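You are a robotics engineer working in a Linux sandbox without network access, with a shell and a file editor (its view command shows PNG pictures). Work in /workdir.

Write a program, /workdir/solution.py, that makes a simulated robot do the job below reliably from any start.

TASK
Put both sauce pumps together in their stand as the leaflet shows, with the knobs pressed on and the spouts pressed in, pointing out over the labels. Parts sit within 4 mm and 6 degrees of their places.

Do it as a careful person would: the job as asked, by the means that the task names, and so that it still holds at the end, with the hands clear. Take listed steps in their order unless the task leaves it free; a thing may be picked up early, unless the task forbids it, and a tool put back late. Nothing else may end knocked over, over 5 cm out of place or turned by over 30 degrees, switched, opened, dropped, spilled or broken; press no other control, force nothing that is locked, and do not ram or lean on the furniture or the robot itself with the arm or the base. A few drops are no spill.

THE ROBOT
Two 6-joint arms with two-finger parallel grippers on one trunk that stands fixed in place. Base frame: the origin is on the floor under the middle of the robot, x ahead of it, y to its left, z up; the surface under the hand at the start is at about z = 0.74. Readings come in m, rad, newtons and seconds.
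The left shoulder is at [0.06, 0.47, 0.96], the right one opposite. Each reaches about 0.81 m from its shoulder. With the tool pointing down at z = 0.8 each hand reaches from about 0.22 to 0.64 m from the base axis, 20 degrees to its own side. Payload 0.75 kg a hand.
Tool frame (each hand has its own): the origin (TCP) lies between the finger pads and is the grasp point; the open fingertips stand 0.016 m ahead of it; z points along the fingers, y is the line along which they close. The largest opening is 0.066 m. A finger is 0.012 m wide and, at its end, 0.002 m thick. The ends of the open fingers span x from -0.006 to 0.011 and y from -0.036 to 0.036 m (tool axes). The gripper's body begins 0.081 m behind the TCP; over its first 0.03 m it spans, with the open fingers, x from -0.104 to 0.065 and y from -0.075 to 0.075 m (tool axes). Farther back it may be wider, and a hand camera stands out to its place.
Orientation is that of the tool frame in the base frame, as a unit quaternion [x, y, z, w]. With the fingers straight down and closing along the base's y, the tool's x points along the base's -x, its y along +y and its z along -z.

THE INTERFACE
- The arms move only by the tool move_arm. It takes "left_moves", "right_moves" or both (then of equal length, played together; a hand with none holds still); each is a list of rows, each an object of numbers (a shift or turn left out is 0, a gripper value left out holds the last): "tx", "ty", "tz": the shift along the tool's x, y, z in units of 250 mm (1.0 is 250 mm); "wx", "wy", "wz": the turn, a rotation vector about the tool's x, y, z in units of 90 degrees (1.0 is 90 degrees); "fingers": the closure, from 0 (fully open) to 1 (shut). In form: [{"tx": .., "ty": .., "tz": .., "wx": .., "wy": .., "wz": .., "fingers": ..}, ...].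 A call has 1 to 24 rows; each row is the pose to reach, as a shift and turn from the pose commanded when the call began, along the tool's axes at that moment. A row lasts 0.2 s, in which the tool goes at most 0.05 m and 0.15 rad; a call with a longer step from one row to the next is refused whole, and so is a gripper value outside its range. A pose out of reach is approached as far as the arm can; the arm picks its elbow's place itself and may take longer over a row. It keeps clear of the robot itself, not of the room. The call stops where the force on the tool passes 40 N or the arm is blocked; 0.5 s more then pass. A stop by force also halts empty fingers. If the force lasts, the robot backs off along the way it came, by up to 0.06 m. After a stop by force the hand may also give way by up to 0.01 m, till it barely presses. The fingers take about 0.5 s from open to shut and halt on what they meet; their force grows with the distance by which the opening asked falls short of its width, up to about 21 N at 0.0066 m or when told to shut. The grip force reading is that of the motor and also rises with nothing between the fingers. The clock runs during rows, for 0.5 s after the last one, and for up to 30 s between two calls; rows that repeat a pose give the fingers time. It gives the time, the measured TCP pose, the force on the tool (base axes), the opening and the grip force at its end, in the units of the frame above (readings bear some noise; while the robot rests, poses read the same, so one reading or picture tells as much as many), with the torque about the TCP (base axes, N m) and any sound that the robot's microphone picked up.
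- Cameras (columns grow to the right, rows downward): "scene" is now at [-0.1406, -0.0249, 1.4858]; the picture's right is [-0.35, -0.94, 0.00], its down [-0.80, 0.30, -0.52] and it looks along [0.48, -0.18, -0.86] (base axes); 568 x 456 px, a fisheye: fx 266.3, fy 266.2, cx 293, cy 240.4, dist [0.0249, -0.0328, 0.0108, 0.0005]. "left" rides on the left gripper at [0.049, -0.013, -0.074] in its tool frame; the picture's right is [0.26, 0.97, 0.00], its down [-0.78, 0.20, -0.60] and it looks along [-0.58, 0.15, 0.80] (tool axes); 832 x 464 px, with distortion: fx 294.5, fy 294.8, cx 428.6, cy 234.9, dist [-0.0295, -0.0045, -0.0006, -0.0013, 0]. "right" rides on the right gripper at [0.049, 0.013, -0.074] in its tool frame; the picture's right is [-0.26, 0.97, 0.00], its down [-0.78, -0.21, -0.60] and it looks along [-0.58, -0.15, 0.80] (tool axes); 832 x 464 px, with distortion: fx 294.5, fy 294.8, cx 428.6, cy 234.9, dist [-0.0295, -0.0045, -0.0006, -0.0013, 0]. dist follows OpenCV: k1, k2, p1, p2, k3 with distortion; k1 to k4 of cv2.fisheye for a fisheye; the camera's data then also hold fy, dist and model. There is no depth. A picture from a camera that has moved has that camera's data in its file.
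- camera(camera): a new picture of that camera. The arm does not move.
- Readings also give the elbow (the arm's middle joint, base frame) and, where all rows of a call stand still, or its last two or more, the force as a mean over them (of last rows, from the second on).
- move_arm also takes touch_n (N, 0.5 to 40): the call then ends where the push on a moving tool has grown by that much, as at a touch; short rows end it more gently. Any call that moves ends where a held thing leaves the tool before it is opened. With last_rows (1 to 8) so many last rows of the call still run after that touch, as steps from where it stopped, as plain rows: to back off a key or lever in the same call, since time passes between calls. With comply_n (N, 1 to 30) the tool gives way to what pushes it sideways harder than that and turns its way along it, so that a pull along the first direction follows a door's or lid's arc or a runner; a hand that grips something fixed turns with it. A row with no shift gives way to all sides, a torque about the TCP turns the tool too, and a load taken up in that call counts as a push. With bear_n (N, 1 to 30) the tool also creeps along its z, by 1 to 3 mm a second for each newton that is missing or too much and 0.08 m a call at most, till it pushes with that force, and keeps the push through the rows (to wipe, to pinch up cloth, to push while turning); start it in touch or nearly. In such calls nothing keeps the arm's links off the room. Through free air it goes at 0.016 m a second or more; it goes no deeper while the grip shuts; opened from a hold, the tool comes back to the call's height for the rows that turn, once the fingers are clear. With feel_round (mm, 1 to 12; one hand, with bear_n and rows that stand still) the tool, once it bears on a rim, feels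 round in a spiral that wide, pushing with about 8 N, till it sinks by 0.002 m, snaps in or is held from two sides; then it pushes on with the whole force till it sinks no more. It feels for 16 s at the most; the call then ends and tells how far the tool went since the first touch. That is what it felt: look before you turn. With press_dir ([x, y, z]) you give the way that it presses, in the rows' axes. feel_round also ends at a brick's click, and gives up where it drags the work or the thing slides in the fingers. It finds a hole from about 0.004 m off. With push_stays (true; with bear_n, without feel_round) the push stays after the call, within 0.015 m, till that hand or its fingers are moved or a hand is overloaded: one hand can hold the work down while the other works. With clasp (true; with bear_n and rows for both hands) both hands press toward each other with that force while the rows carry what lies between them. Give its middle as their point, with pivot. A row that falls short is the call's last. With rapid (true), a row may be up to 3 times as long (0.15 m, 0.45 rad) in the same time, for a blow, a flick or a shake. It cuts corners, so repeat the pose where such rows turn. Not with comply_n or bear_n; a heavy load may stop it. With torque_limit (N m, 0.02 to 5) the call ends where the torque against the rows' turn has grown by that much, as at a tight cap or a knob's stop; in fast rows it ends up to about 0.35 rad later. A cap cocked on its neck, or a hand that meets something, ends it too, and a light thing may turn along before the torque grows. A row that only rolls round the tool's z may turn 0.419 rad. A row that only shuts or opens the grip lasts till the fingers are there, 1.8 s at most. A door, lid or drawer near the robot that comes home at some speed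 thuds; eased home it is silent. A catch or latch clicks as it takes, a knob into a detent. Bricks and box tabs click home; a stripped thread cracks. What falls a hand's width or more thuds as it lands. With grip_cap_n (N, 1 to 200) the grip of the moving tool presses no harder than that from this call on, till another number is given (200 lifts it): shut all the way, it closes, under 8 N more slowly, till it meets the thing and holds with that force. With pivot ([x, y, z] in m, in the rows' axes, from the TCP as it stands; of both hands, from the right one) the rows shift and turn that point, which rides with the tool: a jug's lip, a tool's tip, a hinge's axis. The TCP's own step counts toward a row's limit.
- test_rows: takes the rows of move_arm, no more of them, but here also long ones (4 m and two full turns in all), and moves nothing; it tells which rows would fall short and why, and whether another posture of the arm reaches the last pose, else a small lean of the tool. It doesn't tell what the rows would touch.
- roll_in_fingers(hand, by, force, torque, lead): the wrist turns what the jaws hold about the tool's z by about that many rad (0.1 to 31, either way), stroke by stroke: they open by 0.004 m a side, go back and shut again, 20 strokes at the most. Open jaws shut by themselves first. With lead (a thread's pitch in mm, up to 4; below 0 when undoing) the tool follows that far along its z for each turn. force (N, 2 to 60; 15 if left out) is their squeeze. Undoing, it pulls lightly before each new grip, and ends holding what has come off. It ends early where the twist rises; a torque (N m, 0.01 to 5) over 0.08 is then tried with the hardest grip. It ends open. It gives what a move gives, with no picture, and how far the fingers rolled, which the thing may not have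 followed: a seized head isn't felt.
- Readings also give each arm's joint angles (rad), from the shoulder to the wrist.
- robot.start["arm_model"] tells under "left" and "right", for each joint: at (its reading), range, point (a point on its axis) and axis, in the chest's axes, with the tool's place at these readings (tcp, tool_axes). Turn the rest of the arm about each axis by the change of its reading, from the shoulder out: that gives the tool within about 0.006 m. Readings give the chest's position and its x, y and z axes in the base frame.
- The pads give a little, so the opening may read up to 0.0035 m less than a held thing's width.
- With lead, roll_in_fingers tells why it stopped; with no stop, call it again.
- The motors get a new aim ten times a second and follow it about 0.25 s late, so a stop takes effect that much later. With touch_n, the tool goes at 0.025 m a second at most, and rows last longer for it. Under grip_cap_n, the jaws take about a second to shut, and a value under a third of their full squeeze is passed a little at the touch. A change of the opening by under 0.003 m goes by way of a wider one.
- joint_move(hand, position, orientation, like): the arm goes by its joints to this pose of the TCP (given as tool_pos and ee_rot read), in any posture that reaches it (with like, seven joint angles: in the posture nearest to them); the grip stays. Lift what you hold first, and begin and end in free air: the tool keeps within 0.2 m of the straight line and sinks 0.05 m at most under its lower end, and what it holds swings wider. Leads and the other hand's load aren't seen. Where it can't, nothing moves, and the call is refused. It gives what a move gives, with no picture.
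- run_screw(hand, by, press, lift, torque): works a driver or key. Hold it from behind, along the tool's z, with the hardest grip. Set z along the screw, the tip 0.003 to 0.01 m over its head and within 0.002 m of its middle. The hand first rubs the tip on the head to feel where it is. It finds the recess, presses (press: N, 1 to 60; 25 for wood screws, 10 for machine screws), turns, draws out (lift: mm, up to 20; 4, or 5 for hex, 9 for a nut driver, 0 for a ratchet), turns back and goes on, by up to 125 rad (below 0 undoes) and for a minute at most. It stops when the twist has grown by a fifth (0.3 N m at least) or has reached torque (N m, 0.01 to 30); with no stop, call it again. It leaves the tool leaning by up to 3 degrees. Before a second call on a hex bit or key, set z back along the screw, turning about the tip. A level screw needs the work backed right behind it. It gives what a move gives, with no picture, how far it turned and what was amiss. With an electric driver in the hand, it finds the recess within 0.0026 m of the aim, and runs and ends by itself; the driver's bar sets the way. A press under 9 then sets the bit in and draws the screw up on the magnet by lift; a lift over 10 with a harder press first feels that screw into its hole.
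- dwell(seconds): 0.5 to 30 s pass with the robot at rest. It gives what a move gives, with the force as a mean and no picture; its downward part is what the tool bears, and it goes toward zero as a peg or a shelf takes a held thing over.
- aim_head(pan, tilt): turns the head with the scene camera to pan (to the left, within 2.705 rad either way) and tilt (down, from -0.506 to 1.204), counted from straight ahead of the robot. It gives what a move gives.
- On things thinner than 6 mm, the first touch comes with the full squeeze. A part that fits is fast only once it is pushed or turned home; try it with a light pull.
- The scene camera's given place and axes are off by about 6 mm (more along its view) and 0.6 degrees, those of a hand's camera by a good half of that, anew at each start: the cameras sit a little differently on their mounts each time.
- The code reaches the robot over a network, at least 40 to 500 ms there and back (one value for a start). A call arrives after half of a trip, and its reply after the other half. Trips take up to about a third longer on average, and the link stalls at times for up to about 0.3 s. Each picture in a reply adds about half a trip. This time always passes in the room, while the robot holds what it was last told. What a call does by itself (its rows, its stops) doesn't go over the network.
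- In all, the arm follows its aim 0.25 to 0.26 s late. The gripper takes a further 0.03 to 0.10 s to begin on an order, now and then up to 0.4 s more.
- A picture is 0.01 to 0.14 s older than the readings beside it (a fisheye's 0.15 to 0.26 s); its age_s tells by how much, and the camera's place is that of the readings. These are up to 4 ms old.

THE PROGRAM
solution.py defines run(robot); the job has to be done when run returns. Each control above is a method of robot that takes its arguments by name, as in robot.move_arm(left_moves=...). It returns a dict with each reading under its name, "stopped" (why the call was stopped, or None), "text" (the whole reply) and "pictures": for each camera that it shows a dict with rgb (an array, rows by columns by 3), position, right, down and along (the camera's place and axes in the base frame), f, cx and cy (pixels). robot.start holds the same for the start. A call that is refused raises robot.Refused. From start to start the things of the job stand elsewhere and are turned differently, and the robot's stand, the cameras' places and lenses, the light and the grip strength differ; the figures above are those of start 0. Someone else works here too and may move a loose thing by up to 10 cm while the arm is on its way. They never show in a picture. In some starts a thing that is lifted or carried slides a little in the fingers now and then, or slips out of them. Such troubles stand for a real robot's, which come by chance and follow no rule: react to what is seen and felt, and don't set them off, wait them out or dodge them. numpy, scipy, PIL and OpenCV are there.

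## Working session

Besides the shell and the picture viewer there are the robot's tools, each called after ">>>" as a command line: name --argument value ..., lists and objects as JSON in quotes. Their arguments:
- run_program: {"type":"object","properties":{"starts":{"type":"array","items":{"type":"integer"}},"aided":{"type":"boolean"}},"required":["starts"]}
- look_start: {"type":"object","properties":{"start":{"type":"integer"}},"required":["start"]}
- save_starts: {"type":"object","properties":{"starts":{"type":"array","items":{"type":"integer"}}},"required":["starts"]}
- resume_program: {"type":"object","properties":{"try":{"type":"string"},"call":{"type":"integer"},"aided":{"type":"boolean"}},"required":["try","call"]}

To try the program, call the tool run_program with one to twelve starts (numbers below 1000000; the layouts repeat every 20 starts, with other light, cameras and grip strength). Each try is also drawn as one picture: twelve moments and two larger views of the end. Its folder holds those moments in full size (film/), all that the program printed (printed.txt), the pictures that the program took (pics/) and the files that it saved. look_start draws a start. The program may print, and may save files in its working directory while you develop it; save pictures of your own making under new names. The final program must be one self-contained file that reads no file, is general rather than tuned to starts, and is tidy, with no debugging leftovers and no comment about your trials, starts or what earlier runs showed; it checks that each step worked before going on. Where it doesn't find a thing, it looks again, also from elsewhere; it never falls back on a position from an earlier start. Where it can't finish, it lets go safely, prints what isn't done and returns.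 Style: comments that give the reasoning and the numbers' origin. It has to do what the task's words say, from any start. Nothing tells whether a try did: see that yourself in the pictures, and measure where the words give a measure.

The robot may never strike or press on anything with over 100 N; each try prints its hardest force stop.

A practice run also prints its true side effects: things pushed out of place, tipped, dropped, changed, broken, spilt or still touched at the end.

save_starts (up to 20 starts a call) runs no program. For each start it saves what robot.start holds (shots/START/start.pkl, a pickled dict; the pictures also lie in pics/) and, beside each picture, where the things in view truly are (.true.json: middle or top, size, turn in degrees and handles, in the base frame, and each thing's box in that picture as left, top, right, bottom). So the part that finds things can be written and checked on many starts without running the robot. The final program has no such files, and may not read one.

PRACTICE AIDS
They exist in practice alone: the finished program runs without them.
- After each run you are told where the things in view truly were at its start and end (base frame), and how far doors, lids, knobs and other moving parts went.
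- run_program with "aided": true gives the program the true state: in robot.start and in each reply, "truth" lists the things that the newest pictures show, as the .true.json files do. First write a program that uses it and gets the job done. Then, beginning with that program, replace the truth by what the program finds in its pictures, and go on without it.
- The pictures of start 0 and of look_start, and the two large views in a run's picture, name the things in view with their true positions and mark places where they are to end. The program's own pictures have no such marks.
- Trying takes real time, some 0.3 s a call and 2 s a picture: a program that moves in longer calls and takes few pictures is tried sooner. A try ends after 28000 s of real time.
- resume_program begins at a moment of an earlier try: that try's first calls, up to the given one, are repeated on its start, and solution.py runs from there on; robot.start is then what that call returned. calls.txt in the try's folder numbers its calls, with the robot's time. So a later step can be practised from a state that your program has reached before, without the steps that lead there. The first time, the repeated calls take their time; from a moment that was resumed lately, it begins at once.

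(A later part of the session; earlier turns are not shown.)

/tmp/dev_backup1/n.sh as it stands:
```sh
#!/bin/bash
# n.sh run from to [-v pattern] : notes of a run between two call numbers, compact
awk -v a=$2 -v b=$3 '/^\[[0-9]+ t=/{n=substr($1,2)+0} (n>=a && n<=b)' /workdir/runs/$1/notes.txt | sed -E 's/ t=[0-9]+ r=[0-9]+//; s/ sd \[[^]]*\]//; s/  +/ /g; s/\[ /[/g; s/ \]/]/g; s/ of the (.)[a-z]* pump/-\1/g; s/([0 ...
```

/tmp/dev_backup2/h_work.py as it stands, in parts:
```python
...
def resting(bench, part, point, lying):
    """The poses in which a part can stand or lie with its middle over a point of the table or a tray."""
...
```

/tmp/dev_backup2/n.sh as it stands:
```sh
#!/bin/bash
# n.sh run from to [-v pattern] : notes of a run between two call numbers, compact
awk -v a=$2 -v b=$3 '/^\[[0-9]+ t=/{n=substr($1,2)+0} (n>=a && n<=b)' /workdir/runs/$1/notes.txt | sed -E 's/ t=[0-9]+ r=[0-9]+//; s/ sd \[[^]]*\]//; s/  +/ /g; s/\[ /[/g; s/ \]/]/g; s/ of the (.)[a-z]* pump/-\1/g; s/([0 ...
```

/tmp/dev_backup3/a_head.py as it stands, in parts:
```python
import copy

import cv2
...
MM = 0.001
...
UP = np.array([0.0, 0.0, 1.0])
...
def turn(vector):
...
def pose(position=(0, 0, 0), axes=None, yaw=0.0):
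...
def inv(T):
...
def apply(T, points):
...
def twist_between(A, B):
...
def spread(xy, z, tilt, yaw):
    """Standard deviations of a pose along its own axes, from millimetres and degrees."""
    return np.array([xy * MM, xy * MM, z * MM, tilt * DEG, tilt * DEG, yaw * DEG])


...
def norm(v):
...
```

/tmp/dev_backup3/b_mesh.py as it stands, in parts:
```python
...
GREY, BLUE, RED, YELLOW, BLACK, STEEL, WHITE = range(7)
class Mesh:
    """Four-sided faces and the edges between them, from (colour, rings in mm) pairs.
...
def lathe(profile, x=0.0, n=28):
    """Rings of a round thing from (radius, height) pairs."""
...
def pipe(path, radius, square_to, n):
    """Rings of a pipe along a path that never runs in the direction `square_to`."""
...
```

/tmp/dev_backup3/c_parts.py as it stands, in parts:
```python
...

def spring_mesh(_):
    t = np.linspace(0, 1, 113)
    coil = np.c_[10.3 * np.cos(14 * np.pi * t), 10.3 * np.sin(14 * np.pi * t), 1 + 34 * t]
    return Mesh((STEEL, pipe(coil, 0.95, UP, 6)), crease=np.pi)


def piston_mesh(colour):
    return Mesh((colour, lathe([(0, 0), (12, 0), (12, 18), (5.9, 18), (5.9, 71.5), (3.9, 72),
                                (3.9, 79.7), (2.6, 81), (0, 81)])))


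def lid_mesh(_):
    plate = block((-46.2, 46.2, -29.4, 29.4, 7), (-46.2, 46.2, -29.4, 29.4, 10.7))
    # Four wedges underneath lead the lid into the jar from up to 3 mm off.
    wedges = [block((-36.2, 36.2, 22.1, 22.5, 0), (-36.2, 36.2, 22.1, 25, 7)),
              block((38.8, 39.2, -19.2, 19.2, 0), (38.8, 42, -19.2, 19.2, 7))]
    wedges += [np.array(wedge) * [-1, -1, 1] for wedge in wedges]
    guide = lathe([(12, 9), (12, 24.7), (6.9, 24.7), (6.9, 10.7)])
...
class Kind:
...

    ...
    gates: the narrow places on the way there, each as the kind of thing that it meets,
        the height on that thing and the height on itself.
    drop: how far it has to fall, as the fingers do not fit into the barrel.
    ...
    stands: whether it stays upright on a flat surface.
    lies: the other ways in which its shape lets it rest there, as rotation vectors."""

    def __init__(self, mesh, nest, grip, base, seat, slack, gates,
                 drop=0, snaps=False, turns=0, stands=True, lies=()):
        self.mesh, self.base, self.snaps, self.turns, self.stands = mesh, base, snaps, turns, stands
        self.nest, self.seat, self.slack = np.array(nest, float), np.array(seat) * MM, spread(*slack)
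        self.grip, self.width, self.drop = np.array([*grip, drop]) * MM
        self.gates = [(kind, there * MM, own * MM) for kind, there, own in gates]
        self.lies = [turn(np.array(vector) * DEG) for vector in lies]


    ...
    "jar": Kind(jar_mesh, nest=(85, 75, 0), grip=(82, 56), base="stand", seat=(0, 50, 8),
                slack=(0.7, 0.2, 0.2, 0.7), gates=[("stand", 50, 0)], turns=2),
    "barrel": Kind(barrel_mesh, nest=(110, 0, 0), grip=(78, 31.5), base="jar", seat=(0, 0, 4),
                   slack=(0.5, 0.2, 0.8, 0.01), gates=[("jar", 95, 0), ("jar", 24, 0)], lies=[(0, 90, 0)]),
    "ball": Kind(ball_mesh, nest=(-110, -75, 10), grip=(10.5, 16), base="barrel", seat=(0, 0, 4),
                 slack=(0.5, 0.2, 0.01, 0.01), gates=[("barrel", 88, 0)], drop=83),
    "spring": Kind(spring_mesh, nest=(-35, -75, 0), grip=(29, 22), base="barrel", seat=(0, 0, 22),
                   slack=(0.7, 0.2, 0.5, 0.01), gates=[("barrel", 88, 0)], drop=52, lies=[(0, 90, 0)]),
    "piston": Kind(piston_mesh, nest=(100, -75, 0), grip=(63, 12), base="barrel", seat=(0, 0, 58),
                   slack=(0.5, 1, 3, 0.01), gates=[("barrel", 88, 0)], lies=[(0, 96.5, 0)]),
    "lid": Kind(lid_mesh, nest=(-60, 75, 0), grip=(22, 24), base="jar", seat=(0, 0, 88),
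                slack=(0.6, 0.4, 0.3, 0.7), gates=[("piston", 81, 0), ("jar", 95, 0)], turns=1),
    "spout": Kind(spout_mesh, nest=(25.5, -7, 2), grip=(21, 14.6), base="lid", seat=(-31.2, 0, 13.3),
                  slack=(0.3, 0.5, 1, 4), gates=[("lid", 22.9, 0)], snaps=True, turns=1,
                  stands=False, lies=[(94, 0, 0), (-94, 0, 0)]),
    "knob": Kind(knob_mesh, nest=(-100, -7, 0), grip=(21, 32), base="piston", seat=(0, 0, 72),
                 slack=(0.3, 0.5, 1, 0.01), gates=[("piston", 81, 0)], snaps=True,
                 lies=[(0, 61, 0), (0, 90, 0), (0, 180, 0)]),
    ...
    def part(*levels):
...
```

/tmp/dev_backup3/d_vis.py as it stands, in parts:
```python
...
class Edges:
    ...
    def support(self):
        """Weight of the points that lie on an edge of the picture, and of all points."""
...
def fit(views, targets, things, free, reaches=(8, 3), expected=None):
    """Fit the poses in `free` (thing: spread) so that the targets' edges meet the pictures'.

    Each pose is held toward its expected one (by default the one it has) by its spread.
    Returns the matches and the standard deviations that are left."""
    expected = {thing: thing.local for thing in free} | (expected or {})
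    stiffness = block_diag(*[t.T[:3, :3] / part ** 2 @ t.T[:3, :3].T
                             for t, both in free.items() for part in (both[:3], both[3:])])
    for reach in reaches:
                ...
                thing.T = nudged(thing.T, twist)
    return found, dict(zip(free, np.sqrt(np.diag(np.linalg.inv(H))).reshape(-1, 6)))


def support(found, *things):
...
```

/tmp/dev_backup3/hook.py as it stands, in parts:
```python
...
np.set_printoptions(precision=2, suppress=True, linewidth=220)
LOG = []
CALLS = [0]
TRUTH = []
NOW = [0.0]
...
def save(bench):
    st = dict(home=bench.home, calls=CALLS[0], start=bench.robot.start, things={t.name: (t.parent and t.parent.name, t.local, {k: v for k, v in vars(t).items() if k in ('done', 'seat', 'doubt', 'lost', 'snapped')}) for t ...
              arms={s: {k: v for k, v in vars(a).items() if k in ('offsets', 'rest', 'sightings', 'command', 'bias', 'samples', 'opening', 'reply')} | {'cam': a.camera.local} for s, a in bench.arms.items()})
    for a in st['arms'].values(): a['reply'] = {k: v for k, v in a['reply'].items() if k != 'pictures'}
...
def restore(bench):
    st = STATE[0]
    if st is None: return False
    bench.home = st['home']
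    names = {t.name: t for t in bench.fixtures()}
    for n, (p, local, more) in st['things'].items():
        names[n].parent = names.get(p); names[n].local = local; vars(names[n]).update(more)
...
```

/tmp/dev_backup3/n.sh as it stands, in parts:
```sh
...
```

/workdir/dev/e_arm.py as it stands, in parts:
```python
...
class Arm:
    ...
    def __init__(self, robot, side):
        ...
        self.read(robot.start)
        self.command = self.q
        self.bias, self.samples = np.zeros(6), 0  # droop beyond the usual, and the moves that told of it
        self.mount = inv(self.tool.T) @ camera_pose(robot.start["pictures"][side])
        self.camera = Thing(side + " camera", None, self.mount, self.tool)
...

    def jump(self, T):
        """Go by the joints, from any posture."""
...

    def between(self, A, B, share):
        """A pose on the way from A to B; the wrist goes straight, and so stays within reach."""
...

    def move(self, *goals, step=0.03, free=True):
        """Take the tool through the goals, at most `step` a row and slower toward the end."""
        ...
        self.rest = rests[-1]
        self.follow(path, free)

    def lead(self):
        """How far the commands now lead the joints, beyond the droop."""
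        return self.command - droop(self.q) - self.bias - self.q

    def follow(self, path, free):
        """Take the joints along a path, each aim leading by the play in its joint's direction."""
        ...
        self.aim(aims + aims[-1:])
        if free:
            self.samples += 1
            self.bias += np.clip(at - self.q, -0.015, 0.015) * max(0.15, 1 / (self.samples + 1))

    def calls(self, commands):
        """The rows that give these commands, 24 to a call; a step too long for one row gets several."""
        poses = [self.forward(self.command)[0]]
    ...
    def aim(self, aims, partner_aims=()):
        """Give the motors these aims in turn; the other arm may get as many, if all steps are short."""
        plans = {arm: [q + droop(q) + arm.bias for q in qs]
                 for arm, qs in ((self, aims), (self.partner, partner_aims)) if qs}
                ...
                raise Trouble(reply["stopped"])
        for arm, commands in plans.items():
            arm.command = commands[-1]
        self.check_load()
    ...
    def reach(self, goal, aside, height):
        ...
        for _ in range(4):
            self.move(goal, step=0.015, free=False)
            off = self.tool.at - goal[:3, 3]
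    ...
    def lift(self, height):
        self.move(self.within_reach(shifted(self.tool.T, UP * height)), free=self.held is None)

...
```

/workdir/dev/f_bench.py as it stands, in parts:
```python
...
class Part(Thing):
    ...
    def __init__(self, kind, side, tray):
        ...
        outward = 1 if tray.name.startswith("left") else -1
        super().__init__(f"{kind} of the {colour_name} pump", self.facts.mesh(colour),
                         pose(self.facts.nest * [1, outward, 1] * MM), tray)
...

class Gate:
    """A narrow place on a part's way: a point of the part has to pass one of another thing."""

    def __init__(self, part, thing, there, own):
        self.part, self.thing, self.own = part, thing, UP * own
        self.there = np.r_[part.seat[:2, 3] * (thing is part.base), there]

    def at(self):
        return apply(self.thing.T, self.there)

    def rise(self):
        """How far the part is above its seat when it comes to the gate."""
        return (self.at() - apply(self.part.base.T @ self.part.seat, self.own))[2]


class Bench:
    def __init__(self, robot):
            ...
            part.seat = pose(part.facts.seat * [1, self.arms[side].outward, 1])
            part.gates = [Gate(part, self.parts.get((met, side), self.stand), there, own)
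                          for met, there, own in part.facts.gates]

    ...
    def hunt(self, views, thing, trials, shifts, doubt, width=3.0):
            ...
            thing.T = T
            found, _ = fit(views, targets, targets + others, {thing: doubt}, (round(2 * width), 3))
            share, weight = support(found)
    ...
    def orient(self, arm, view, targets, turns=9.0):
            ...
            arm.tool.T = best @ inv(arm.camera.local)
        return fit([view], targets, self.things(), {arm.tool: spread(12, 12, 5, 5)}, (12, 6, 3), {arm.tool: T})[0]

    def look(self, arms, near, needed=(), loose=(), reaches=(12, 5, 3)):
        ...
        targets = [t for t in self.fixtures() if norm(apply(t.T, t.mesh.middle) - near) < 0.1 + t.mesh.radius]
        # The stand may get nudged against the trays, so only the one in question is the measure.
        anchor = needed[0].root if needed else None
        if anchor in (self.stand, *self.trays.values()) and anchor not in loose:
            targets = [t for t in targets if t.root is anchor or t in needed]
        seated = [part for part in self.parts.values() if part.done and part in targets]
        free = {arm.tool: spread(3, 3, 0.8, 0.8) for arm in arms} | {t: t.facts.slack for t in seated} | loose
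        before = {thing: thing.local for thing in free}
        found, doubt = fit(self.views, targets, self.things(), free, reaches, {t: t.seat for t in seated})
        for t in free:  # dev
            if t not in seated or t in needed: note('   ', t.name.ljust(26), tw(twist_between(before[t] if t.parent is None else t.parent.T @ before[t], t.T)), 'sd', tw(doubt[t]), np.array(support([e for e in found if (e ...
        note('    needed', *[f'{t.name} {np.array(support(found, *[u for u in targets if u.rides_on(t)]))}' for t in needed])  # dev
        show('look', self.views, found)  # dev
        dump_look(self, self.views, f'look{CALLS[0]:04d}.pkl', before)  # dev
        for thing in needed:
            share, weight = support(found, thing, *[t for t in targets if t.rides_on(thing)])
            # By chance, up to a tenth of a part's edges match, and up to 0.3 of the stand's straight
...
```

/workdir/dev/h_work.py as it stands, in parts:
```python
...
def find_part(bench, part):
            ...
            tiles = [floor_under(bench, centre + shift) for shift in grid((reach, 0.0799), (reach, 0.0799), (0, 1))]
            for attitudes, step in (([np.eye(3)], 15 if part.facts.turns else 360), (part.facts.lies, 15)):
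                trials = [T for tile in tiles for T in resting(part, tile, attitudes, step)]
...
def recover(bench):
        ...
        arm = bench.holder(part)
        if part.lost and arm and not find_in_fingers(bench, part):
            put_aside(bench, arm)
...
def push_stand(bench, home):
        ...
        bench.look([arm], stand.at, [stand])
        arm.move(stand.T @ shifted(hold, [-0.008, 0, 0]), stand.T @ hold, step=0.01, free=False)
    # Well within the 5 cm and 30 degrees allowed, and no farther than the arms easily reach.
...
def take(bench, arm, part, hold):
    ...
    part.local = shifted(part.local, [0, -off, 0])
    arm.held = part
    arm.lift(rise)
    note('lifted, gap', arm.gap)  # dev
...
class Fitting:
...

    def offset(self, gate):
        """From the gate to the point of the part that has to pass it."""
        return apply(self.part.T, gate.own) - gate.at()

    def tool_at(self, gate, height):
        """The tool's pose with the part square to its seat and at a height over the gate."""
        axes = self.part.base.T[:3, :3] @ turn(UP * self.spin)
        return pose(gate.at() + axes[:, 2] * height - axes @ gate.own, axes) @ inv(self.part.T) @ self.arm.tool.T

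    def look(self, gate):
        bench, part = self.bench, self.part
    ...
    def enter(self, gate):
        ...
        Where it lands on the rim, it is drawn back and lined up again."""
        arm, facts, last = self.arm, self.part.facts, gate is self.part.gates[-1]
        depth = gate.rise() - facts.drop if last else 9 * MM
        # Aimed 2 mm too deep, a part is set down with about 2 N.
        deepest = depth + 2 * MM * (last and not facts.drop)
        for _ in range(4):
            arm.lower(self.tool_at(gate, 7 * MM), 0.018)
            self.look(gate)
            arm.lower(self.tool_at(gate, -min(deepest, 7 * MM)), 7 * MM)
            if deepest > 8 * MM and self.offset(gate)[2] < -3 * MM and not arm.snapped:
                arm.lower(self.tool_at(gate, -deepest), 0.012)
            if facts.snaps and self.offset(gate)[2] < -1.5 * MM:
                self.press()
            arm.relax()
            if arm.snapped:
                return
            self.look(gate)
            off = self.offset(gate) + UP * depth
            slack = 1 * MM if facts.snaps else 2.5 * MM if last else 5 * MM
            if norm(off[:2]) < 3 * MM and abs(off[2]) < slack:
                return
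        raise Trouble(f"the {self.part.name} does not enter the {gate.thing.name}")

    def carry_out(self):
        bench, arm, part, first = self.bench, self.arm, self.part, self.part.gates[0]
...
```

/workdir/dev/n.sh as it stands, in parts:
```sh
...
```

```bash
cd /workdir; cat > /tmp/edit19.py <<'EOF'
import sys; sys.path.insert(0,'/tmp')
from ed import *
# ---- 1. arms
f='e_arm.py'
sub(f,'''        self.command = self.q
        self.bias, self.samples = np.zeros(6), 0  # droop beyond the usual, and the moves that told of it
''','''        self.command, self.adrift = self.q, True  # adrift: the pose that rows count from is not known
''')
between(f,'    def jump(self, T):','    def between(','''    def take_in(self, reply):
        """Read a move's reply. A stop leaves both arms commanded to poses that no reading tells."""
        for arm in (self, self.partner):
            arm.read(reply)
            if reply["stopped"]:
                arm.command, arm.adrift = arm.q + droop(arm.q), True

    def set_joints(self, q):
        """Go by the joints. Unlike rows, this names the commanded pose outright."""
        command = q + droop(q)
        T = self.forward(command)[0]
        reply = self.robot.joint_move(hand=self.side, position=T[:3, 3].tolist(),
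                                      orientation=Rotation.from_matrix(T[:3, :3]).as_quat().tolist(),
                                      like=list(self.reply[self.side + "_joint angles"]))
        self.command, self.adrift = command, False
        self.take_in(reply)

    def jump(self, T):
        """Go to a pose from any posture."""
        self.rest = np.zeros(6)
        self.set_joints(self.joints_for(T, self.rest))

''')
sub(f,'def move(self, *goals, step=0.03, free=True):','def move(self, *goals, step=0.03):')
sub(f,'self.follow(path, free)','self.follow(path)')
sub(f,'return self.command - droop(self.q) - self.bias - self.q','return self.command - droop(self.q) - self.q')
sub(f,'def follow(self, path, free):','def follow(self, path):')
between(f,'        if free:\n','\n    def calls(','')
between(f,'        plans = {arm: [q + droop(q)','        for arm, commands in plans.items():\n            arm.command','''        plans = {arm: [q + droop(q) for q in qs] for arm, qs in ((self, aims), (self.partner, partner_aims)) if qs}
        for arm in plans:
            if arm.adrift:
                with contextlib.suppress(self.robot.Refused):
                    arm.set_joints(arm.q)
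                note('  anchored', arm.side, not arm.adrift)  # dev
        for call in zip(*[arm.calls(commands) for arm, commands in plans.items()]):
            reply = self.robot.move_arm(**{arm.side + "_moves": rows for arm, rows in zip(plans, call)})
            self.take_in(reply)
            if reply["stopped"]:
                self.check_load()
                raise Trouble(reply["stopped"])
''')
sub(f,', step=0.015, free=False)',', step=0.015)')
sub(f,', step=0.01, free=False)',', step=0.01)')
sub(f,', free=self.held is None)',')')
sub('a_head.py','import copy\n','import contextlib\nimport copy\n')
sub('h_work.py',', free=False)',')',0)
sub('hook.py',"'command', 'bias', 'samples', 'opening'","'command', 'adrift', 'opening'")

# ---- 2. look
f='f_bench.py'
between(f,'        # The stand may get nudged against','        for t in free:  # dev','''        # The stand may get nudged against the trays, so only the one in question is the measure.
        anchor, trays = needed[0].root if needed else None, []
        if anchor in (self.stand, *self.trays.values()) and anchor not in loose:
            targets = [t for t in targets if t.root is anchor or t in needed]
            if anchor is self.stand:  # a held part may hide most of it; the trays then steady the fit
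                trays = list(self.trays.values())
        seated = [part for part in self.parts.values() if part.done and part in targets]
        # Near the place of its last picture, a hand is four times as well known as far from it.
        free = {arm.tool: spread(3, 3, 0.8, 0.8) * min(1, 0.25 + span(arm.sightings[-1][1], arm.tool.T) / 0.2)
                for arm in arms}
        free |= {t: t.facts.slack for t in seated} | {tray: spread(1.5, 0.7, 0.15, 0.3) for tray in trays} | loose
        before = {thing: thing.local for thing in free}
        found = fit(self.views, targets + trays, self.things(), free, reaches, {t: t.seat for t in seated})
''')
sub(f,"'sd', tw(doubt[t])","'sd', tw(DOUBT[t])")
sub(f,"if t not in seated or t in needed: note","if t not in seated + trays or t in needed: note")
sub(f,'''        for thing in needed:
            share, weight = support(found, thing,''','''        for tray in trays:
            tray.local = before[tray]
        for thing in needed:
            share, weight = support(found, thing,''')
sub(f,'found, _ = fit(','found = fit(',0)
sub(f,'{arm.tool: T})[0]','{arm.tool: T})')
# ---- 3. fit
f='d_vis.py'
sub(f,'''    Each pose is held toward its expected one (by default the one it has) by its spread.
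    Returns the matches and the standard deviations that are left."""''','''    Each pose is held toward its expected one (by default the one it has) by its spread, which
    counts along the axes of what the thing rests on. Returns the matches."""''')
sub(f,'''    stiffness = block_diag(*[t.T[:3, :3] / part ** 2 @ t.T[:3, :3].T
                             for t, both in free.items() for part in (both[:3], both[3:])])''','''    frames = [np.eye(3) if thing.parent is None else thing.parent.T[:3, :3] for thing in free]
    stiffness = block_diag(*[axes / part ** 2 @ axes.T
                             for axes, both in zip(frames, free.values()) for part in (both[:3], both[3:])])''')
sub(f,'''    return found, dict(zip(free, np.sqrt(np.diag(np.linalg.inv(H))).reshape(-1, 6)))''','''    DOUBT.update(zip(free, np.sqrt(np.diag(np.linalg.inv(H))).reshape(-1, 6)))  # dev
    return found''')
sub('hook.py','LOG = []\n','LOG = []\nDOUBT = {}\n')
sub('a_head.py','of a pose along its own axes, from','of a pose, from')
# ---- 4. spring
f='c_parts.py'
between(f,'def spring_mesh(_):','def piston_mesh','''def spring_mesh(_):
    """Seen from above or from close by, the coils merge into a tube."""
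    wall = [(10.25, 0), (11.1, 0.4), (11.4, 1.2), (11.4, 34.8), (11.1, 35.6), (10.25, 36),
            (9.4, 35.6), (9.1, 34.8), (9.1, 1.2), (9.4, 0.4), (10.25, 0)]
    return Mesh((STEEL, lathe(wall)), crease=np.pi)


def coil_mesh(_):
    """A spring that lies shows its six turns of 2.5 mm wire between two closed rings."""
    t = np.linspace(0, 1, 85)
    coil = np.c_[-10.25 * np.sin(12 * np.pi * t), 10.25 * np.cos(12 * np.pi * t), 1.25 + 33.5 * t]
    rings = [lathe([(10.25 + 1.25 * np.sin(a), z - 1.25 * np.cos(a)) for a in np.linspace(0, 2 * np.pi, 7)], n=20)
             for z in (1.25, 34.75)]
    return Mesh(*[(STEEL, wire) for wire in (pipe(coil, 1.25, UP, 6), *rings)], crease=np.pi)


''')
sub(f,'''        the height on that thing and the height on itself.''','''        the height on that thing, and the depth past it at which the part's foot is surely through.''')
sub(f,'''as rotation vectors."""''','''as rotation vectors.
    lying_mesh: its looks then, if they differ."""''')
sub(f,'stands=True, lies=()):','stands=True, lies=(), lying_mesh=None):')
sub(f,'''        self.nest, self.seat, self.slack =''','''        self.lying_mesh = lying_mesh or mesh
        self.nest, self.seat, self.slack =''')
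sub(f,'[(kind, there * MM, own * MM) for kind, there, own in gates]','[(kind, height * MM, depth * MM) for kind, height, depth in gates]')
sub(f,'gates=[("stand", 50, 0)]','gates=[("stand", 50, 38)]')
sub(f,'gates=[("jar", 95, 0), ("jar", 24, 0)]','gates=[("jar", 95, 5), ("jar", 24, 16)]')
sub(f,'gates=[("barrel", 88, 0)], drop=83','gates=[("barrel", 88, -5)], drop=83')
sub(f,'gates=[("barrel", 88, 0)], drop=52, lies=[(0, 90, 0)]),','gates=[("barrel", 88, 5)], drop=52,\n                   lies=[(0, 90, 0)], lying_mesh=coil_mesh),')
sub(f,'gates=[("barrel", 88, 0)], lies=[(0, 96.5, 0)]','gates=[("barrel", 88, 26)], lies=[(0, 96.5, 0)]')
sub(f,'gates=[("piston", 81, 0), ("jar", 95, 0)]','gates=[("piston", 81, 18), ("jar", 95, 4)]')
sub(f,'gates=[("lid", 22.9, 0)]','gates=[("lid", 22.9, 8.6)]')
sub(f,'gates=[("piston", 81, 0)], snaps','gates=[("piston", 81, 8)], snaps')
f='f_bench.py'
sub(f,'''        super().__init__(f"{kind} of the {colour_name} pump", self.facts.mesh(colour),''','''        self.usual_mesh, self.lying_mesh = self.facts.mesh(colour), self.facts.lying_mesh(colour)
        super().__init__(f"{kind} of the {colour_name} pump", self.usual_mesh,''')
between(f,'class Gate:','class Bench:','''class Gate:
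    """A narrow place on a part's way: the part's foot has to pass a point of another thing."""

    def __init__(self, part, thing, height, depth):
        self.part, self.thing, self.depth = part, thing, depth
        self.point = np.r_[part.seat[:2, 3] * (thing is part.base), height]

    def at(self):
        return apply(self.thing.T, self.point)

    def rise(self):
        """How far the part is above its seat when it comes to the gate."""
        return (self.at() - apply(self.part.base.T, self.part.seat[:3, 3]))[2]


''')
sub(f,'''self.stand), there, own)
                          for met, there, own in part.facts.gates]''','''self.stand), height, depth)
                          for met, height, depth in part.facts.gates]''')
f='h_work.py'
between(f,'            for attitudes, step in (([np.eye(3)]','    return False\n\n\ndef find_in_fingers','''            for part.mesh, attitudes, step in ((part.usual_mesh, [np.eye(3)], 15 if part.facts.turns else 360),
                                               (part.lying_mesh, part.facts.lies, 15)):
                trials = [T for tile in tiles for T in resting(part, tile, attitudes, step)]
                if trials and bench.hunt(bench.views, part, trials, grid((0.044, 0.002), (0.044, 0.002), (0, 1)),
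                                         spread(2, 0.7, 2, 6)):
                    part.doubt = spread(2, 0.4, 1, 3)
                    return True
''')
sub(f,'''    arm.held = part
''','''    arm.held, part.mesh = part, part.usual_mesh
''')
# ---- 5. enter
between(f,'    def offset(self, gate):','    def look(self, gate):','''    def offset(self, gate):
        return self.part.at - gate.at()

    def tool_at(self, gate, height):
        """The tool's pose with the part square to its seat and at a height over the gate."""
        axes = self.part.base.T[:3, :3] @ turn(UP * self.spin)
        return pose(gate.at() + axes[:, 2] * height, axes) @ inv(self.part.T) @ self.arm.tool.T

''')
between(f,'        arm, facts, last = self.arm','        raise Trouble(f"the {self.part.name} does not enter','''        arm, facts, last = self.arm, self.part.facts, gate is self.part.gates[-1]
        # Aimed 2 mm too deep, a part is set down with about 2 N.
        depth = gate.rise() - (facts.drop or -2 * MM) if last else gate.depth + 4 * MM
        for _ in range(4):
            if self.offset(gate)[2] < 4 * MM:
                arm.lift(7 * MM - self.offset(gate)[2])
            arm.lower(self.tool_at(gate, 7 * MM), 0.018)
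            self.look(gate)
            arm.reach(self.tool_at(gate, 4 * MM), aside=1 * MM, height=2 * MM)
            arm.lower(self.tool_at(gate, -min(depth, 5 * MM)), 7 * MM)
            if depth > 5 * MM and self.offset(gate)[2] < -2 * MM and not arm.snapped:
                arm.lower(self.tool_at(gate, -depth), 0.012)
            if facts.snaps and self.offset(gate)[2] < -1.5 * MM:
                self.press()
            if last and not facts.drop:
                arm.relax()
            if arm.snapped:
                return
            self.look(gate)
            # The ball has 4.5 mm of room in the barrel; the rest cannot be so deep unless they are in.
            if self.offset(gate)[2] < -gate.depth and norm(self.offset(gate)[:2]) < (4 if gate.depth < 0 else 6) * MM:
                return
''')
# ---- 6. recover
sub(f,'if part.lost and arm and not find_in_fingers(bench, part):','if arm and not find_in_fingers(bench, part) and part.lost:')
EOF
python /tmp/edit19.py && grep -n "fit(" dev/f_bench.py dev/h_work.py dev/dump.py dev/looks.py dev/dbg.py | head -20; grep -n "free=\|\.own\|bias" dev/[a-h]_*.py; cat dev/build.py
```

```text
dev/f_bench.py:109:            found = fit(views, targets, targets + others, {thing: doubt}, (round(2 * width), 3))
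dev/f_bench.py:131:        found = fit([view], tips, tips, {camera: spread(3, 3, 0.35, 0.35)}, (10, 5, 3), {camera: given})
dev/f_bench.py:144:        return fit([view], targets, self.things(), {arm.tool: spread(12, 12, 5, 5)}, (12, 6, 3), {arm.tool: T})
dev/f_bench.py:164:        found = fit(self.views, targets + trays, self.things(), free, reaches, {t: t.seat for t in seated})
dev/f_bench.py:194:        fit([scene], trays + list(self.parts.values()), [t for t in self.things() if t is not self.stand],
dev/f_bench.py:222:        found = fit(views + [scene], self.fixtures(), self.fixtures(), free, (8, 4, 3))
"""build.py final | build.py dev [main.py]"""
import sys, glob, re, os
mode = sys.argv[1]
files = sorted(glob.glob('/workdir/dev/[a-z]_*.py'))
text = ''.join(open(f).read().rstrip('\n') + '\n\n\n' for f in files)
if mode == 'final':
    text = ''.join(l for l in text.splitlines(True) if not l.rstrip().endswith('# dev'))
    text = text.replace('#final ', '')
    text = re.sub(r'\n{4,}', '\n\n\n', text).rstrip('\n') + '\n'
else:
    text += open('/workdir/dev/dbg.py').read() + open('/workdir/dev/hook.py').read() + open('/workdir/dev/dump.py').read()
    for extra in sys.argv[2:]:
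        text += open(extra).read()
    text += '\n_run = run\ndef run(robot): hooked(_run, robot)\n'
open('/workdir/solution.py', 'w').write(text)
compile(text, 'solution.py', 'exec')
print(len(text.splitlines()), 'lines')
```

```bash
cd /workdir; cat > dev/x_test.tmp <<'EOF'

def run(robot):
    bench = Bench(robot)
    get_bearings(bench)
    for side, arm in bench.arms.items():
        tray = bench.trays[side]
        def tour(tag):
            for p, az, lean in (((0.40, tray.at[1], 0.9), 0, 0), ((0.5, tray.at[1] - 0.1 * arm.outward, 0.92), -0.5 * arm.outward, 0.4), ((0.3, tray.at[1], 0.85), 0, 0)):
                T = pose(p, tool_axes(az, lean)); arm.move(T)
                note(tag, side, tw(twist_between(T, arm.tool.T)), 'lead', arm.lead() * 1000)
        tour('before')
        for k in range(2):
            arm.move(pose((0.3, tray.at[1], 0.78), tool_axes(0, 0.3 * k)))
            reply = robot.move_arm(**{side + '_moves': [dict(tz=0.04 * i) for i in range(1, 8)]}, touch_n=6)
            note('stop', reply['stopped'], reply['t'])
            arm.take_in(reply)
            for a in (arm, arm.partner):
                q0, T0_, t0 = a.q, a.tool.T, a.reply['t']
                try:
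                    a.set_joints(a.q)
                except robot.Refused as e: note('refused', e)
                note('anchor', a.side, 'dt', a.reply['t'] - t0, 'dq', (a.q - q0) * 1000, tw(twist_between(T0_, a.tool.T)), a.reply['stopped'], a.reply['text'][:200])
            arm.lift(0.05)
            tour('after')
EOF
python dev/build.py dev dev/x_test.tmp
```

```text
2081 lines
```

>>> run_program --starts '[3]' --aided true

```text
start 3: the program ran to its end; ended at 116 s after 52 calls; force stops 0; side effects: none; picture: runs/019_start3/film.png
truly, at the start (base frame, m): pump stand middle [0.529, -0.056, 0.765], turned -75.0 degrees; red jar middle [0.653, 0.284, 0.791], turned -90.0 degrees; pump barrel middle [0.677, 0.209, 0.788], turned -90.0 degrees; valve ball middle [0.457, 0.136, 0.762], turned -90.0 degrees; pump spring middle [0.532, 0.135, 0.762], turned -90.0 degrees; red piston middle [0.655, -0.245, 0.784], turned -87.0 degrees; pump lid middle [0.508, 0.286, 0.756], turned -90.0 degrees; yellow jar middle [0.649, -0.396, 0.791], turned -87.0 degrees; pump barrel middle [0.669, -0.32, 0.788], turned -87.0 degrees; valve ball middle [0.445, -0.258, 0.762], turned -87.0 degrees; pump spring middle [0.52, -0.253, 0.762], turned -87.0 degrees; yellow piston middle [0.667, 0.134, 0.784], turned -90.0 degrees; pump lid middle [0.504, -0.404, 0.756], turned -87.0 degrees; pump spout middle [0.571, 0.203, 0.77], turned -90.0 degrees; red knob middle [0.459, -0.325, 0.756], turned -87.0 degrees; pump spout middle [0.563, -0.319, 0.77], turned -87.0 degrees
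truly, at the end (base frame, m): pump stand middle [0.529, -0.056, 0.765], turned -75.0 degrees; red jar middle [0.653, 0.284, 0.791], turned -90.0 degrees; pump barrel middle [0.677, 0.209, 0.788], turned -90.0 degrees; valve ball middle [0.457, 0.136, 0.762], turned -90.0 degrees; pump spring middle [0.532, 0.135, 0.762], turned -90.0 degrees; red piston middle [0.655, -0.245, 0.784], turned -87.0 degrees; pump lid middle [0.508, 0.286, 0.756], turned -90.0 degrees; yellow jar middle [0.649, -0.396, 0.791], turned -87.0 degrees; pump barrel middle [0.669, -0.32, 0.788], turned -87.0 degrees; valve ball middle [0.445, -0.258, 0.762], turned -87.0 degrees; pump spring middle [0.52, -0.253, 0.762], turned -87.0 degrees; yellow piston middle [0.667, 0.134, 0.784], turned -90.0 degrees; pump lid middle [0.504, -0.404, 0.756], turned -87.0 degrees; red knob middle [0.459, -0.325, 0.756], turned -87.0 degrees; pump spout middle [0.563, -0.319, 0.77], turned -87.0 degrees; yellow knob middle [0.467, 0.204, 0.756], turned -90.0 degrees
```

```bash
cd /workdir; cut -c1-330 runs/019_start3/notes.txt | grep -v "hunt\|survey"
```

```text
[15 t=40 r=44] before left [-0.12 -0.13  1.51 -0.08  0.02  0.25] lead [ 2.36 15.32  8.14  3.3  -6.29  6.06]
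[16 t=43 r=46] before left [ 1.26 -0.91  0.75 -0.06 -0.22  0.03] lead [-1.21 12.27 -0.19 -1.16 -2.66  4.44]
[17 t=46 r=48] before left [ 0.27 -1.02  1.55 -0.1  -0.48 -0.25] lead [ 1.66 -7.3   6.21 -8.64 -0.24  1.46]
[19 t=50 r=50] !!! stopped in row 4 (left hand): the force on the tool changed by as much as was asked; the commanded pose now lies on the row's line, as far along as the tool got
[19 t=50 r=50] stop stopped in row 4 (left hand): the force on the tool changed by as much as was asked; the commanded pose now lies on the row's line, as far along as the tool got 49.8
[20 t=51 r=51] anchor left dt 0.8000000000000043 dq [ 0.19 -0.43  0.31 -0.01  0.11  0.19] [-0.   0.1  0.1 -0.  -0.  -0. ] None t: 50.6
left_tool_pos: [0.2969, 0.2078, 0.7553]
left_ee_rot: [0.016, 1.0, 0.012, 0.008]
left_ft_force: [0.4, -1.7, -1.5]
left_moment: [0.0, 0.04, 0.02]
left_finger_gap: 0.0658
left_grip_force: 0.1
lef
[21 t=51 r=51] anchor right dt 0.7999999999999972 dq [0. 0. 0. 0. 0. 0.] [0. 0. 0. 0. 0. 0.] None t: 51.4
left_tool_pos: [0.2969, 0.2077, 0.7553]
left_ee_rot: [0.016, 1.0, 0.012, 0.008]
left_ft_force: [1.1, -1.5, -2.1]
left_moment: [0.0, 0.01, 0.02]
left_finger_gap: 0.0658
left_grip_force: 0.0
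lef
[23 t=56 r=54] after left [ 0.62  0.56  0.54 -0.2   0.11 -0.2 ] lead [-1.24 13.56 -5.33  3.73  1.72 -6.65]
[24 t=58 r=55] after left [-0.27  0.56  0.44  0.09 -0.    0.18] lead [-1.18 16.54 -7.42 -1.54 -4.64  7.07]
[25 t=61 r=58] after left [ 1.3  -0.69  1.69 -0.23 -0.14  0.08] lead [-4.46 -9.25  9.9  -0.92 -4.12 -3.63]
[27 t=65 r=60] !!! stopped in row 3 (left hand): the force on the tool changed by as much as was asked; the commanded pose now lies on the row's line, as far along as the tool got
[27 t=65 r=60] stop stopped in row 3 (left hand): the force on the tool changed by as much as was asked; the commanded pose now lies on the row's line, as far along as the tool got 65.1
[28 t=66 r=61] anchor left dt 0.8000000000000114 dq [-0.91 -1.17 -0.5   7.2   2.63 -0.78] [ 0.58 -0.06  0.67  0.17 -0.22 -0.33] None t: 65.9
left_tool_pos: [0.3013, 0.2062, 0.7593]
left_ee_rot: [0.028, 0.987, 0.01, 0.159]
left_ft_force: [1.2, -0.9, -1.4]
left_moment: [0.07, 0.01, 0.08]
left_finger_gap: 0.0662
left_grip_force: 0.1
l
[29 t=67 r=62] anchor right dt 0.7999999999999972 dq [-0.4   0.06 -0.44  0.94  2.15 -0.67] [-0.3  -0.09  0.11  0.    0.11  0.  ] None t: 66.7
left_tool_pos: [0.3013, 0.2062, 0.7594]
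left_ee_rot: [0.028, 0.987, 0.01, 0.159]
left_ft_force: [1.5, -0.8, -0.7]
left_moment: [0.03, 0.02, 0.07]
left_finger_gap: 0.0662
left_grip_force: 0.1
l
[31 t=71 r=64] after left [ 0.92  0.46  1.34 -0.31 -0.   -0.09] lead [-1.65 15.4  -5.3   2.77  2.63 -5.23]
[32 t=74 r=66] after left [ 0.45  0.65  0.87  0.01 -0.02 -0.09] lead [-3.31 16.27 -5.69  2.71 -4.18 -1.58]
[33 t=77 r=68] after left [ 0.32 -1.26  1.39 -0.33 -0.26 -0.02] lead [-1.14 -7.89  6.46 -1.32  0.65 -1.93]
[34 t=79 r=69] before right [ 0.5   0.08  0.57 -0.06 -0.23 -0.29] lead [ -3.62  12.3    6.92   4.66  -0.96 -10.11]
[35 t=81 r=72] before right [-1.04  0.15 -1.07 -0.01  0.08 -0.21] lead [  0.57  13.07 -10.52   4.57  -0.27  -9.81]
[36 t=84 r=73] before right [-0.5   1.39  0.96  0.13 -0.06  0.2 ] lead [-2.28 -6.32  6.98  0.02  0.44  3.26]
[38 t=88 r=76] !!! stopped in row 4 (right hand): the force on the tool changed by as much as was asked; the commanded pose now lies on the row's line, as far along as the tool got
[38 t=88 r=76] stop stopped in row 4 (right hand): the force on the tool changed by as much as was asked; the commanded pose now lies on the row's line, as far along as the tool got 88.5
[39 t=89 r=77] anchor right dt 0.7999999999999972 dq [-0.14 -1.22  1.86 -0.06 -0.64 -0.08] [-0.4 -0.3  0.1 -0.  -0.  -0. ] None t: 89.3
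left_tool_pos: [0.2974, 0.2075, 0.8513]
left_ee_rot: [0.014, 1.0, 0.012, 0.014]
left_ft_force: [-0.6, 0.6, 0.8]
left_moment: [-0.08, -0.05, -0.03]
left_finger_gap: 0.0662
left_grip_force: 0.0

[40 t=90 r=77] anchor left dt 0.7999999999999972 dq [0. 0. 0. 0. 0. 0.] [0. 0. 0. 0. 0. 0.] None t: 90.1
left_tool_pos: [0.2974, 0.2075, 0.8513]
left_ee_rot: [0.014, 1.0, 0.012, 0.014]
left_ft_force: [-0.1, -0.9, -0.5]
left_moment: [0.04, 0.1, 0.04]
left_finger_gap: 0.0662
left_grip_force: 0.1
le
[42 t=94 r=80] after right [-0.17  0.68 -0.7   0.17 -0.13 -0.07] lead [-3.46 11.23 -9.49 -4.01  8.76 -3.61]
[43 t=97 r=82] after right [-0.64 -0.33 -0.06 -0.03  0.07 -0.1 ] lead [ 2.26 14.1  -8.43  2.87 -3.38 -5.03]
[44 t=100 r=84] after right [ 0.21 -0.12  1.86  0.25 -0.29 -0.25] lead [ 3.34 -0.96  4.18  0.6   2.37  0.53]
[46 t=104 r=86] !!! stopped in row 4 (right hand): the force on the tool changed by as much as was asked; the commanded pose now lies on the row's line, as far along as the tool got
[46 t=104 r=86] stop stopped in row 4 (right hand): the force on the tool changed by as much as was asked; the commanded pose now lies on the row's line, as far along as the tool got 104.0
[47 t=105 r=87] anchor right dt 0.7999999999999972 dq [  0.47   0.28   0.79 -24.09   0.13  20.31] [ 0.5   0.06  0.09 -0.04 -0.22  0.23] None t: 104.8
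left_tool_pos: [0.298, 0.2067, 0.8521]
left_ee_rot: [0.014, 1.0, 0.01, 0.017]
left_ft_force: [-0.1, 0.0, 0.3]
left_moment: [-0.07, -0.05, 0.01]
left_finger_gap: 0.0662
left_grip_force: 0.0
le
[48 t=106 r=88] anchor left dt 0.9000000000000057 dq [-0.    0.02 -0.03  0.01  0.05 -2.01] [-0.   -0.   -0.    0.    0.    0.11] None t: 105.7
left_tool_pos: [0.298, 0.2067, 0.8521]
left_ee_rot: [0.013, 1.0, 0.01, 0.017]
left_ft_force: [1.4, -0.9, -0.4]
left_moment: [0.04, 0.05, 0.02]
left_finger_gap: 0.0662
left_grip_force: 0.0
lef
[50 t=110 r=91] after right [-1.39  0.79  0.39  0.05 -0.24  0.16] lead [ -6.51  16.59 -12.93   2.99   7.74  -4.09]
[51 t=112 r=93] after right [-0.04  1.35  0.03 -0.04 -0.05  0.11] lead [-0.36 10.94 -3.6   3.95 -3.34 -4.33]
[52 t=116 r=94] after right [-0.01  0.88  1.85  0.13 -0.29 -0.02] lead [-1.28 -2.54  6.2   2.96  0.8  -1.75]
[52 t=116 r=94] cpu 18
```

```bash
cd /workdir; rm dev/x_test.tmp; python dev/build.py dev; cat /tmp/trb.sh; cat /tmp/rt.py | head -30
```

```text
2057 lines
#!/bin/bash
# trb.sh NNN : mishaps of a batch
for d in /workdir/runs/$1_start*; do r=$(basename $d); echo "$r: $(/workdir/dev/n.sh $r 0 9999 | awk '/=====/{k=$3} /TROUBLE|turn over|swivel|making room/{sub(/^\[/,"",$1); sub(/\]/,"",$1); printf "%s@%s ", k, $1; $1=""; printf "%s; ", substr($0,2,48)} /!!!/&&!/snap/{printf "%s%s%s; ", k, $1, substr($0,index($0,"!!!")+3,25)}' | sed -E 's/TROUBLE /T/g; s/ is not where it was/ gone/g; s/the //g')"; done
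import re,sys,glob,collections
base={'jar':3,'barrel':5,'ball':3,'spring':3,'piston':3,'lid':5,'spout':2,'knob':2}; out=collections.defaultdict(list); tot=collections.Counter(); calls=[]
for f in sorted(sum([glob.glob(f'/workdir/runs/{r}_*/notes.txt') for r in sys.argv[1:]],[])):
    n=0;kind=None;c0=0
    for l in open(f):
        m=re.match(r'\[(\d+) t=(\d+) r=\d+\] *(.*)',l)
        if not m: continue
        b=m[3]
        if b.startswith('====='): kind=b.split()[1]; col=b.split()[4][0]
        if b.startswith('seen'): n+=1; c0=c0 or m[1]
        if b.startswith('above seat'):
            tot[kind]+=1
            if n>base[kind]: out[kind].append(f"{f.split('/')[3][9:]}{col}@{c0}+{n-base[kind]}")
            n=0;c0=0
        last=m
    calls.append((last[1],last[2]))
for k in base: print(k,tot[k],' '.join(out[k]))
print('calls/time',' '.join('/'.join(c) for c in calls))
```

>>> run_program --starts '[17,10,15,20]' --aided true

```text
start 17: the program ran to its end; ended at 931 s after 557 calls; force stops 0; side effects: none; picture: runs/020_start17/film.png
truly, at the start (base frame, m): pump stand middle [0.519, -0.05, 0.765], turned -69.0 degrees; red jar middle [0.66, 0.3, 0.791], turned -90.0 degrees; pump barrel middle [0.685, 0.225, 0.788], turned -90.0 degrees; valve ball middle [0.465, 0.15, 0.762], turned -90.0 degrees; pump spring middle [0.54, 0.15, 0.762], turned -90.0 degrees; red piston middle [0.675, -0.25, 0.784], turned -90.0 degrees; pump lid middle [0.515, 0.3, 0.756], turned -90.0 degrees; yellow jar middle [0.66, -0.4, 0.791], turned -90.0 degrees; pump barrel middle [0.685, -0.325, 0.788], turned -90.0 degrees; valve ball middle [0.465, -0.25, 0.762], turned -90.0 degrees; pump spring middle [0.54, -0.25, 0.762], turned -90.0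 degrees; yellow piston middle [0.675, 0.15, 0.784], turned -90.0 degrees; pump lid middle [0.515, -0.4, 0.756], turned -90.0 degrees; pump spout middle [0.579, 0.218, 0.77], turned -90.0 degrees; red knob middle [0.475, -0.318, 0.756], turned -90.0 degrees; pump spout middle [0.579, -0.318, 0.77], turned -90.0 degrees
truly, at the end (base frame, m): pump stand middle [0.51, -0.049, 0.765], turned -89.0 degrees; red jar middle [0.508, 0.0, 0.795], turned -89.0 degrees; red piston middle [0.507, 0.0, 0.85], turned -40.0 degrees; pump lid middle [0.507, -0.001, 0.848], turned -89.0 degrees; yellow jar middle [0.51, -0.098, 0.795], turned -89.0 degrees; yellow piston middle [0.51, -0.098, 0.85], turned -121.0 degrees; pump lid middle [0.51, -0.097, 0.848], turned -89.0 degrees; pump spout middle [0.455, -0.002, 0.873], turned -89.0 degrees; red knob middle [0.507, 0.0, 0.894], turned 5.0 degrees; pump spout middle [0.458, -0.099, 0.873], turned -89.0 degrees; yellow knob middle [0.51, -0.098, 0.894], turned -61.0 degrees; sauce pump set parts tray middle [0.575, -0.33, 0.762], turned -90.0 degrees; sauce pump set parts tray middle [0.575, 0.23, 0.762], turned -90.0 degrees
Both pumps are together.

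start 10: the program ran to its end; ended at 958 s after 556 calls; force stops 0; side effects: none; picture: runs/020_start10/film.png
truly, at the start (base frame, m): pump stand middle [0.497, -0.036, 0.765], turned -95.0 degrees; red jar middle [0.65, 0.302, 0.791], turned -90.0 degrees; pump barrel middle [0.676, 0.228, 0.788], turned -90.0 degrees; valve ball middle [0.456, 0.151, 0.762], turned -90.0 degrees; pump spring middle [0.531, 0.151, 0.762], turned -90.0 degrees; red piston middle [0.661, -0.248, 0.784], turned -97.0 degrees; pump lid middle [0.505, 0.301, 0.756], turned -90.0 degrees; yellow jar middle [0.629, -0.395, 0.791], turned -97.0 degrees; pump barrel middle [0.663, -0.324, 0.788], turned -97.0 degrees; valve ball middle [0.453, -0.224, 0.762], turned -97.0 degrees; pump spring middle [0.527, -0.233, 0.762], turned -97.0 degrees; yellow piston middle [0.666, 0.153, 0.784], turned -90.0 degrees; pump lid middle [0.485, -0.379, 0.756], turned -97.0 degrees; pump spout middle [0.569, 0.22, 0.77], turned -90.0 degrees; red knob middle [0.455, -0.293, 0.756], turned -97.0 degrees; pump spout middle [0.558, -0.305, 0.77], turned -97.0 degrees
truly, at the end (base frame, m): pump stand middle [0.487, -0.036, 0.765], turned -90.0 degrees; red jar middle [0.486, 0.013, 0.795], turned -90.0 degrees; red piston middle [0.485, 0.012, 0.85], turned -58.0 degrees; pump lid middle [0.485, 0.012, 0.848], turned -90.0 degrees; yellow jar middle [0.486, -0.085, 0.795], turned -90.0 degrees; yellow piston middle [0.485, -0.085, 0.85], turned -121.0 degrees; pump lid middle [0.485, -0.084, 0.848], turned -90.0 degrees; pump spout middle [0.433, 0.013, 0.873], turned -91.0 degrees; red knob middle [0.485, 0.012, 0.894], turned -117.0 degrees; pump spout middle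 [0.433, -0.085, 0.873], turned -90.0 degrees; yellow knob middle [0.485, -0.085, 0.894], turned -167.0 degrees; sauce pump set parts tray middle [0.552, -0.316, 0.762], turned -97.0 degrees; sauce pump set parts tray middle [0.566, 0.232, 0.762], turned -89.0 degrees
Both pumps are together.

start 15: the program ran to its end; ended at 932 s after 554 calls; force stops 0; side effects: none; picture: runs/020_start15/film.png
truly, at the start (base frame, m): pump stand middle [0.583, -0.064, 0.765], turned -104.0 degrees; red jar middle [0.66, 0.3, 0.791], turned -90.0 degrees; pump barrel middle [0.685, 0.225, 0.788], turned -90.0 degrees; valve ball middle [0.465, 0.15, 0.762], turned -90.0 degrees; pump spring middle [0.54, 0.15, 0.762], turned -90.0 degrees; red piston middle [0.667, -0.249, 0.784], turned -88.0 degrees; pump lid middle [0.515, 0.3, 0.756], turned -90.0 degrees; yellow jar middle [0.657, -0.4, 0.791], turned -88.0 degrees; pump barrel middle [0.679, -0.324, 0.788], turned -88.0 degrees; valve ball middle [0.457, -0.256, 0.762], turned -88.0 degrees; pump spring middle [0.532, -0.254, 0.762], turned -88.0 degrees; yellow piston middle [0.675, 0.15, 0.784], turned -90.0 degrees; pump lid middle [0.512, -0.405, 0.756], turned -88.0 degrees; pump spout middle [0.579, 0.218, 0.77], turned -90.0 degrees; red knob middle [0.469, -0.324, 0.756], turned -88.0 degrees; pump spout middle [0.573, -0.321, 0.77], turned -88.0 degrees
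truly, at the end (base frame, m): pump stand middle [0.575, -0.063, 0.765], turned -90.0 degrees; red jar middle [0.574, -0.014, 0.795], turned -90.0 degrees; red piston middle [0.573, -0.015, 0.85], turned -44.0 degrees; pump lid middle [0.573, -0.015, 0.848], turned -90.0 degrees; yellow jar middle [0.574, -0.112, 0.795], turned -90.0 degrees; yellow piston middle [0.573, -0.112, 0.85], turned -123.0 degrees; pump lid middle [0.574, -0.112, 0.848], turned -90.0 degrees; pump spout middle [0.521, -0.015, 0.873], turned -91.0 degrees; red knob middle [0.573, -0.015, 0.894], turned 3.0 degrees; pump spout middle [0.522, -0.112, 0.874], turned -89.0 degrees; yellow knob middle [0.573, -0.112, 0.894], turned -64.0 degrees; sauce pump set parts tray middle [0.569, -0.332, 0.762], turned -88.0 degrees; sauce pump set parts tray middle [0.575, 0.23, 0.762], turned -90.0 degrees
Both pumps are together.

start 20: the program ran to its end; ended at 931 s after 548 calls; force stops 0; side effects: none; picture: runs/020_start20/film.png
truly, at the start (base frame, m): pump stand middle [0.525, -0.061, 0.765], turned -106.0 degrees; red jar middle [0.66, 0.3, 0.791], turned -90.0 degrees; pump barrel middle [0.685, 0.225, 0.788], turned -90.0 degrees; valve ball middle [0.465, 0.15, 0.762], turned -90.0 degrees; pump spring middle [0.54, 0.15, 0.762], turned -90.0 degrees; red piston middle [0.675, -0.25, 0.784], turned -90.0 degrees; pump lid middle [0.515, 0.3, 0.756], turned -90.0 degrees; yellow jar middle [0.66, -0.4, 0.791], turned -90.0 degrees; pump barrel middle [0.685, -0.325, 0.788], turned -90.0 degrees; valve ball middle [0.465, -0.25, 0.762], turned -90.0 degrees; pump spring middle [0.54, -0.25, 0.762], turned -90.0 degrees; yellow piston middle [0.675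, 0.15, 0.784], turned -90.0 degrees; pump lid middle [0.515, -0.4, 0.756], turned -90.0 degrees; pump spout middle [0.579, 0.218, 0.77], turned -90.0 degrees; red knob middle [0.475, -0.318, 0.756], turned -90.0 degrees; pump spout middle [0.579, -0.318, 0.77], turned -90.0 degrees
truly, at the end (base frame, m): pump stand middle [0.516, -0.062, 0.765], turned -91.0 degrees; red jar middle [0.516, -0.013, 0.795], turned -91.0 degrees; red piston middle [0.515, -0.014, 0.85], turned -58.0 degrees; pump lid middle [0.515, -0.014, 0.848], turned -91.0 degrees; yellow jar middle [0.514, -0.111, 0.795], turned -91.0 degrees; yellow piston middle [0.513, -0.11, 0.85], turned -125.0 degrees; pump lid middle [0.514, -0.111, 0.848], turned -91.0 degrees; pump spout middle [0.463, -0.013, 0.873], turned -92.0 degrees; red knob middle [0.515, -0.014, 0.894], turned 1.0 degrees; pump spout middle [0.462, -0.11, 0.874], turned -91.0 degrees; yellow knob middle [0.513, -0.11, 0.894], turned -169.0 degrees; sauce pump set parts tray middle [0.575, -0.33, 0.762], turned -90.0 degrees; sauce pump set parts tray middle [0.575, 0.23, 0.762], turned -90.0 degrees
Both pumps are together.
```

```bash
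cd /workdir; /tmp/trb.sh 020; python /tmp/rt.py 020; cp -r dev /tmp/dev_backup4
```

```text
020_start10: lid-y@370 T0 lid-y gone; 
020_start15: ball-r[191] heard: thud; ball-y[215] heard: thud; 
020_start17: 
020_start20: 
jar 8 
barrel 8 
ball 8 
spring 8 
piston 8 
lid 8 17y@369+2
spout 8 
knob 8 
calls/time 556/958 554/932 557/930 548/931
```

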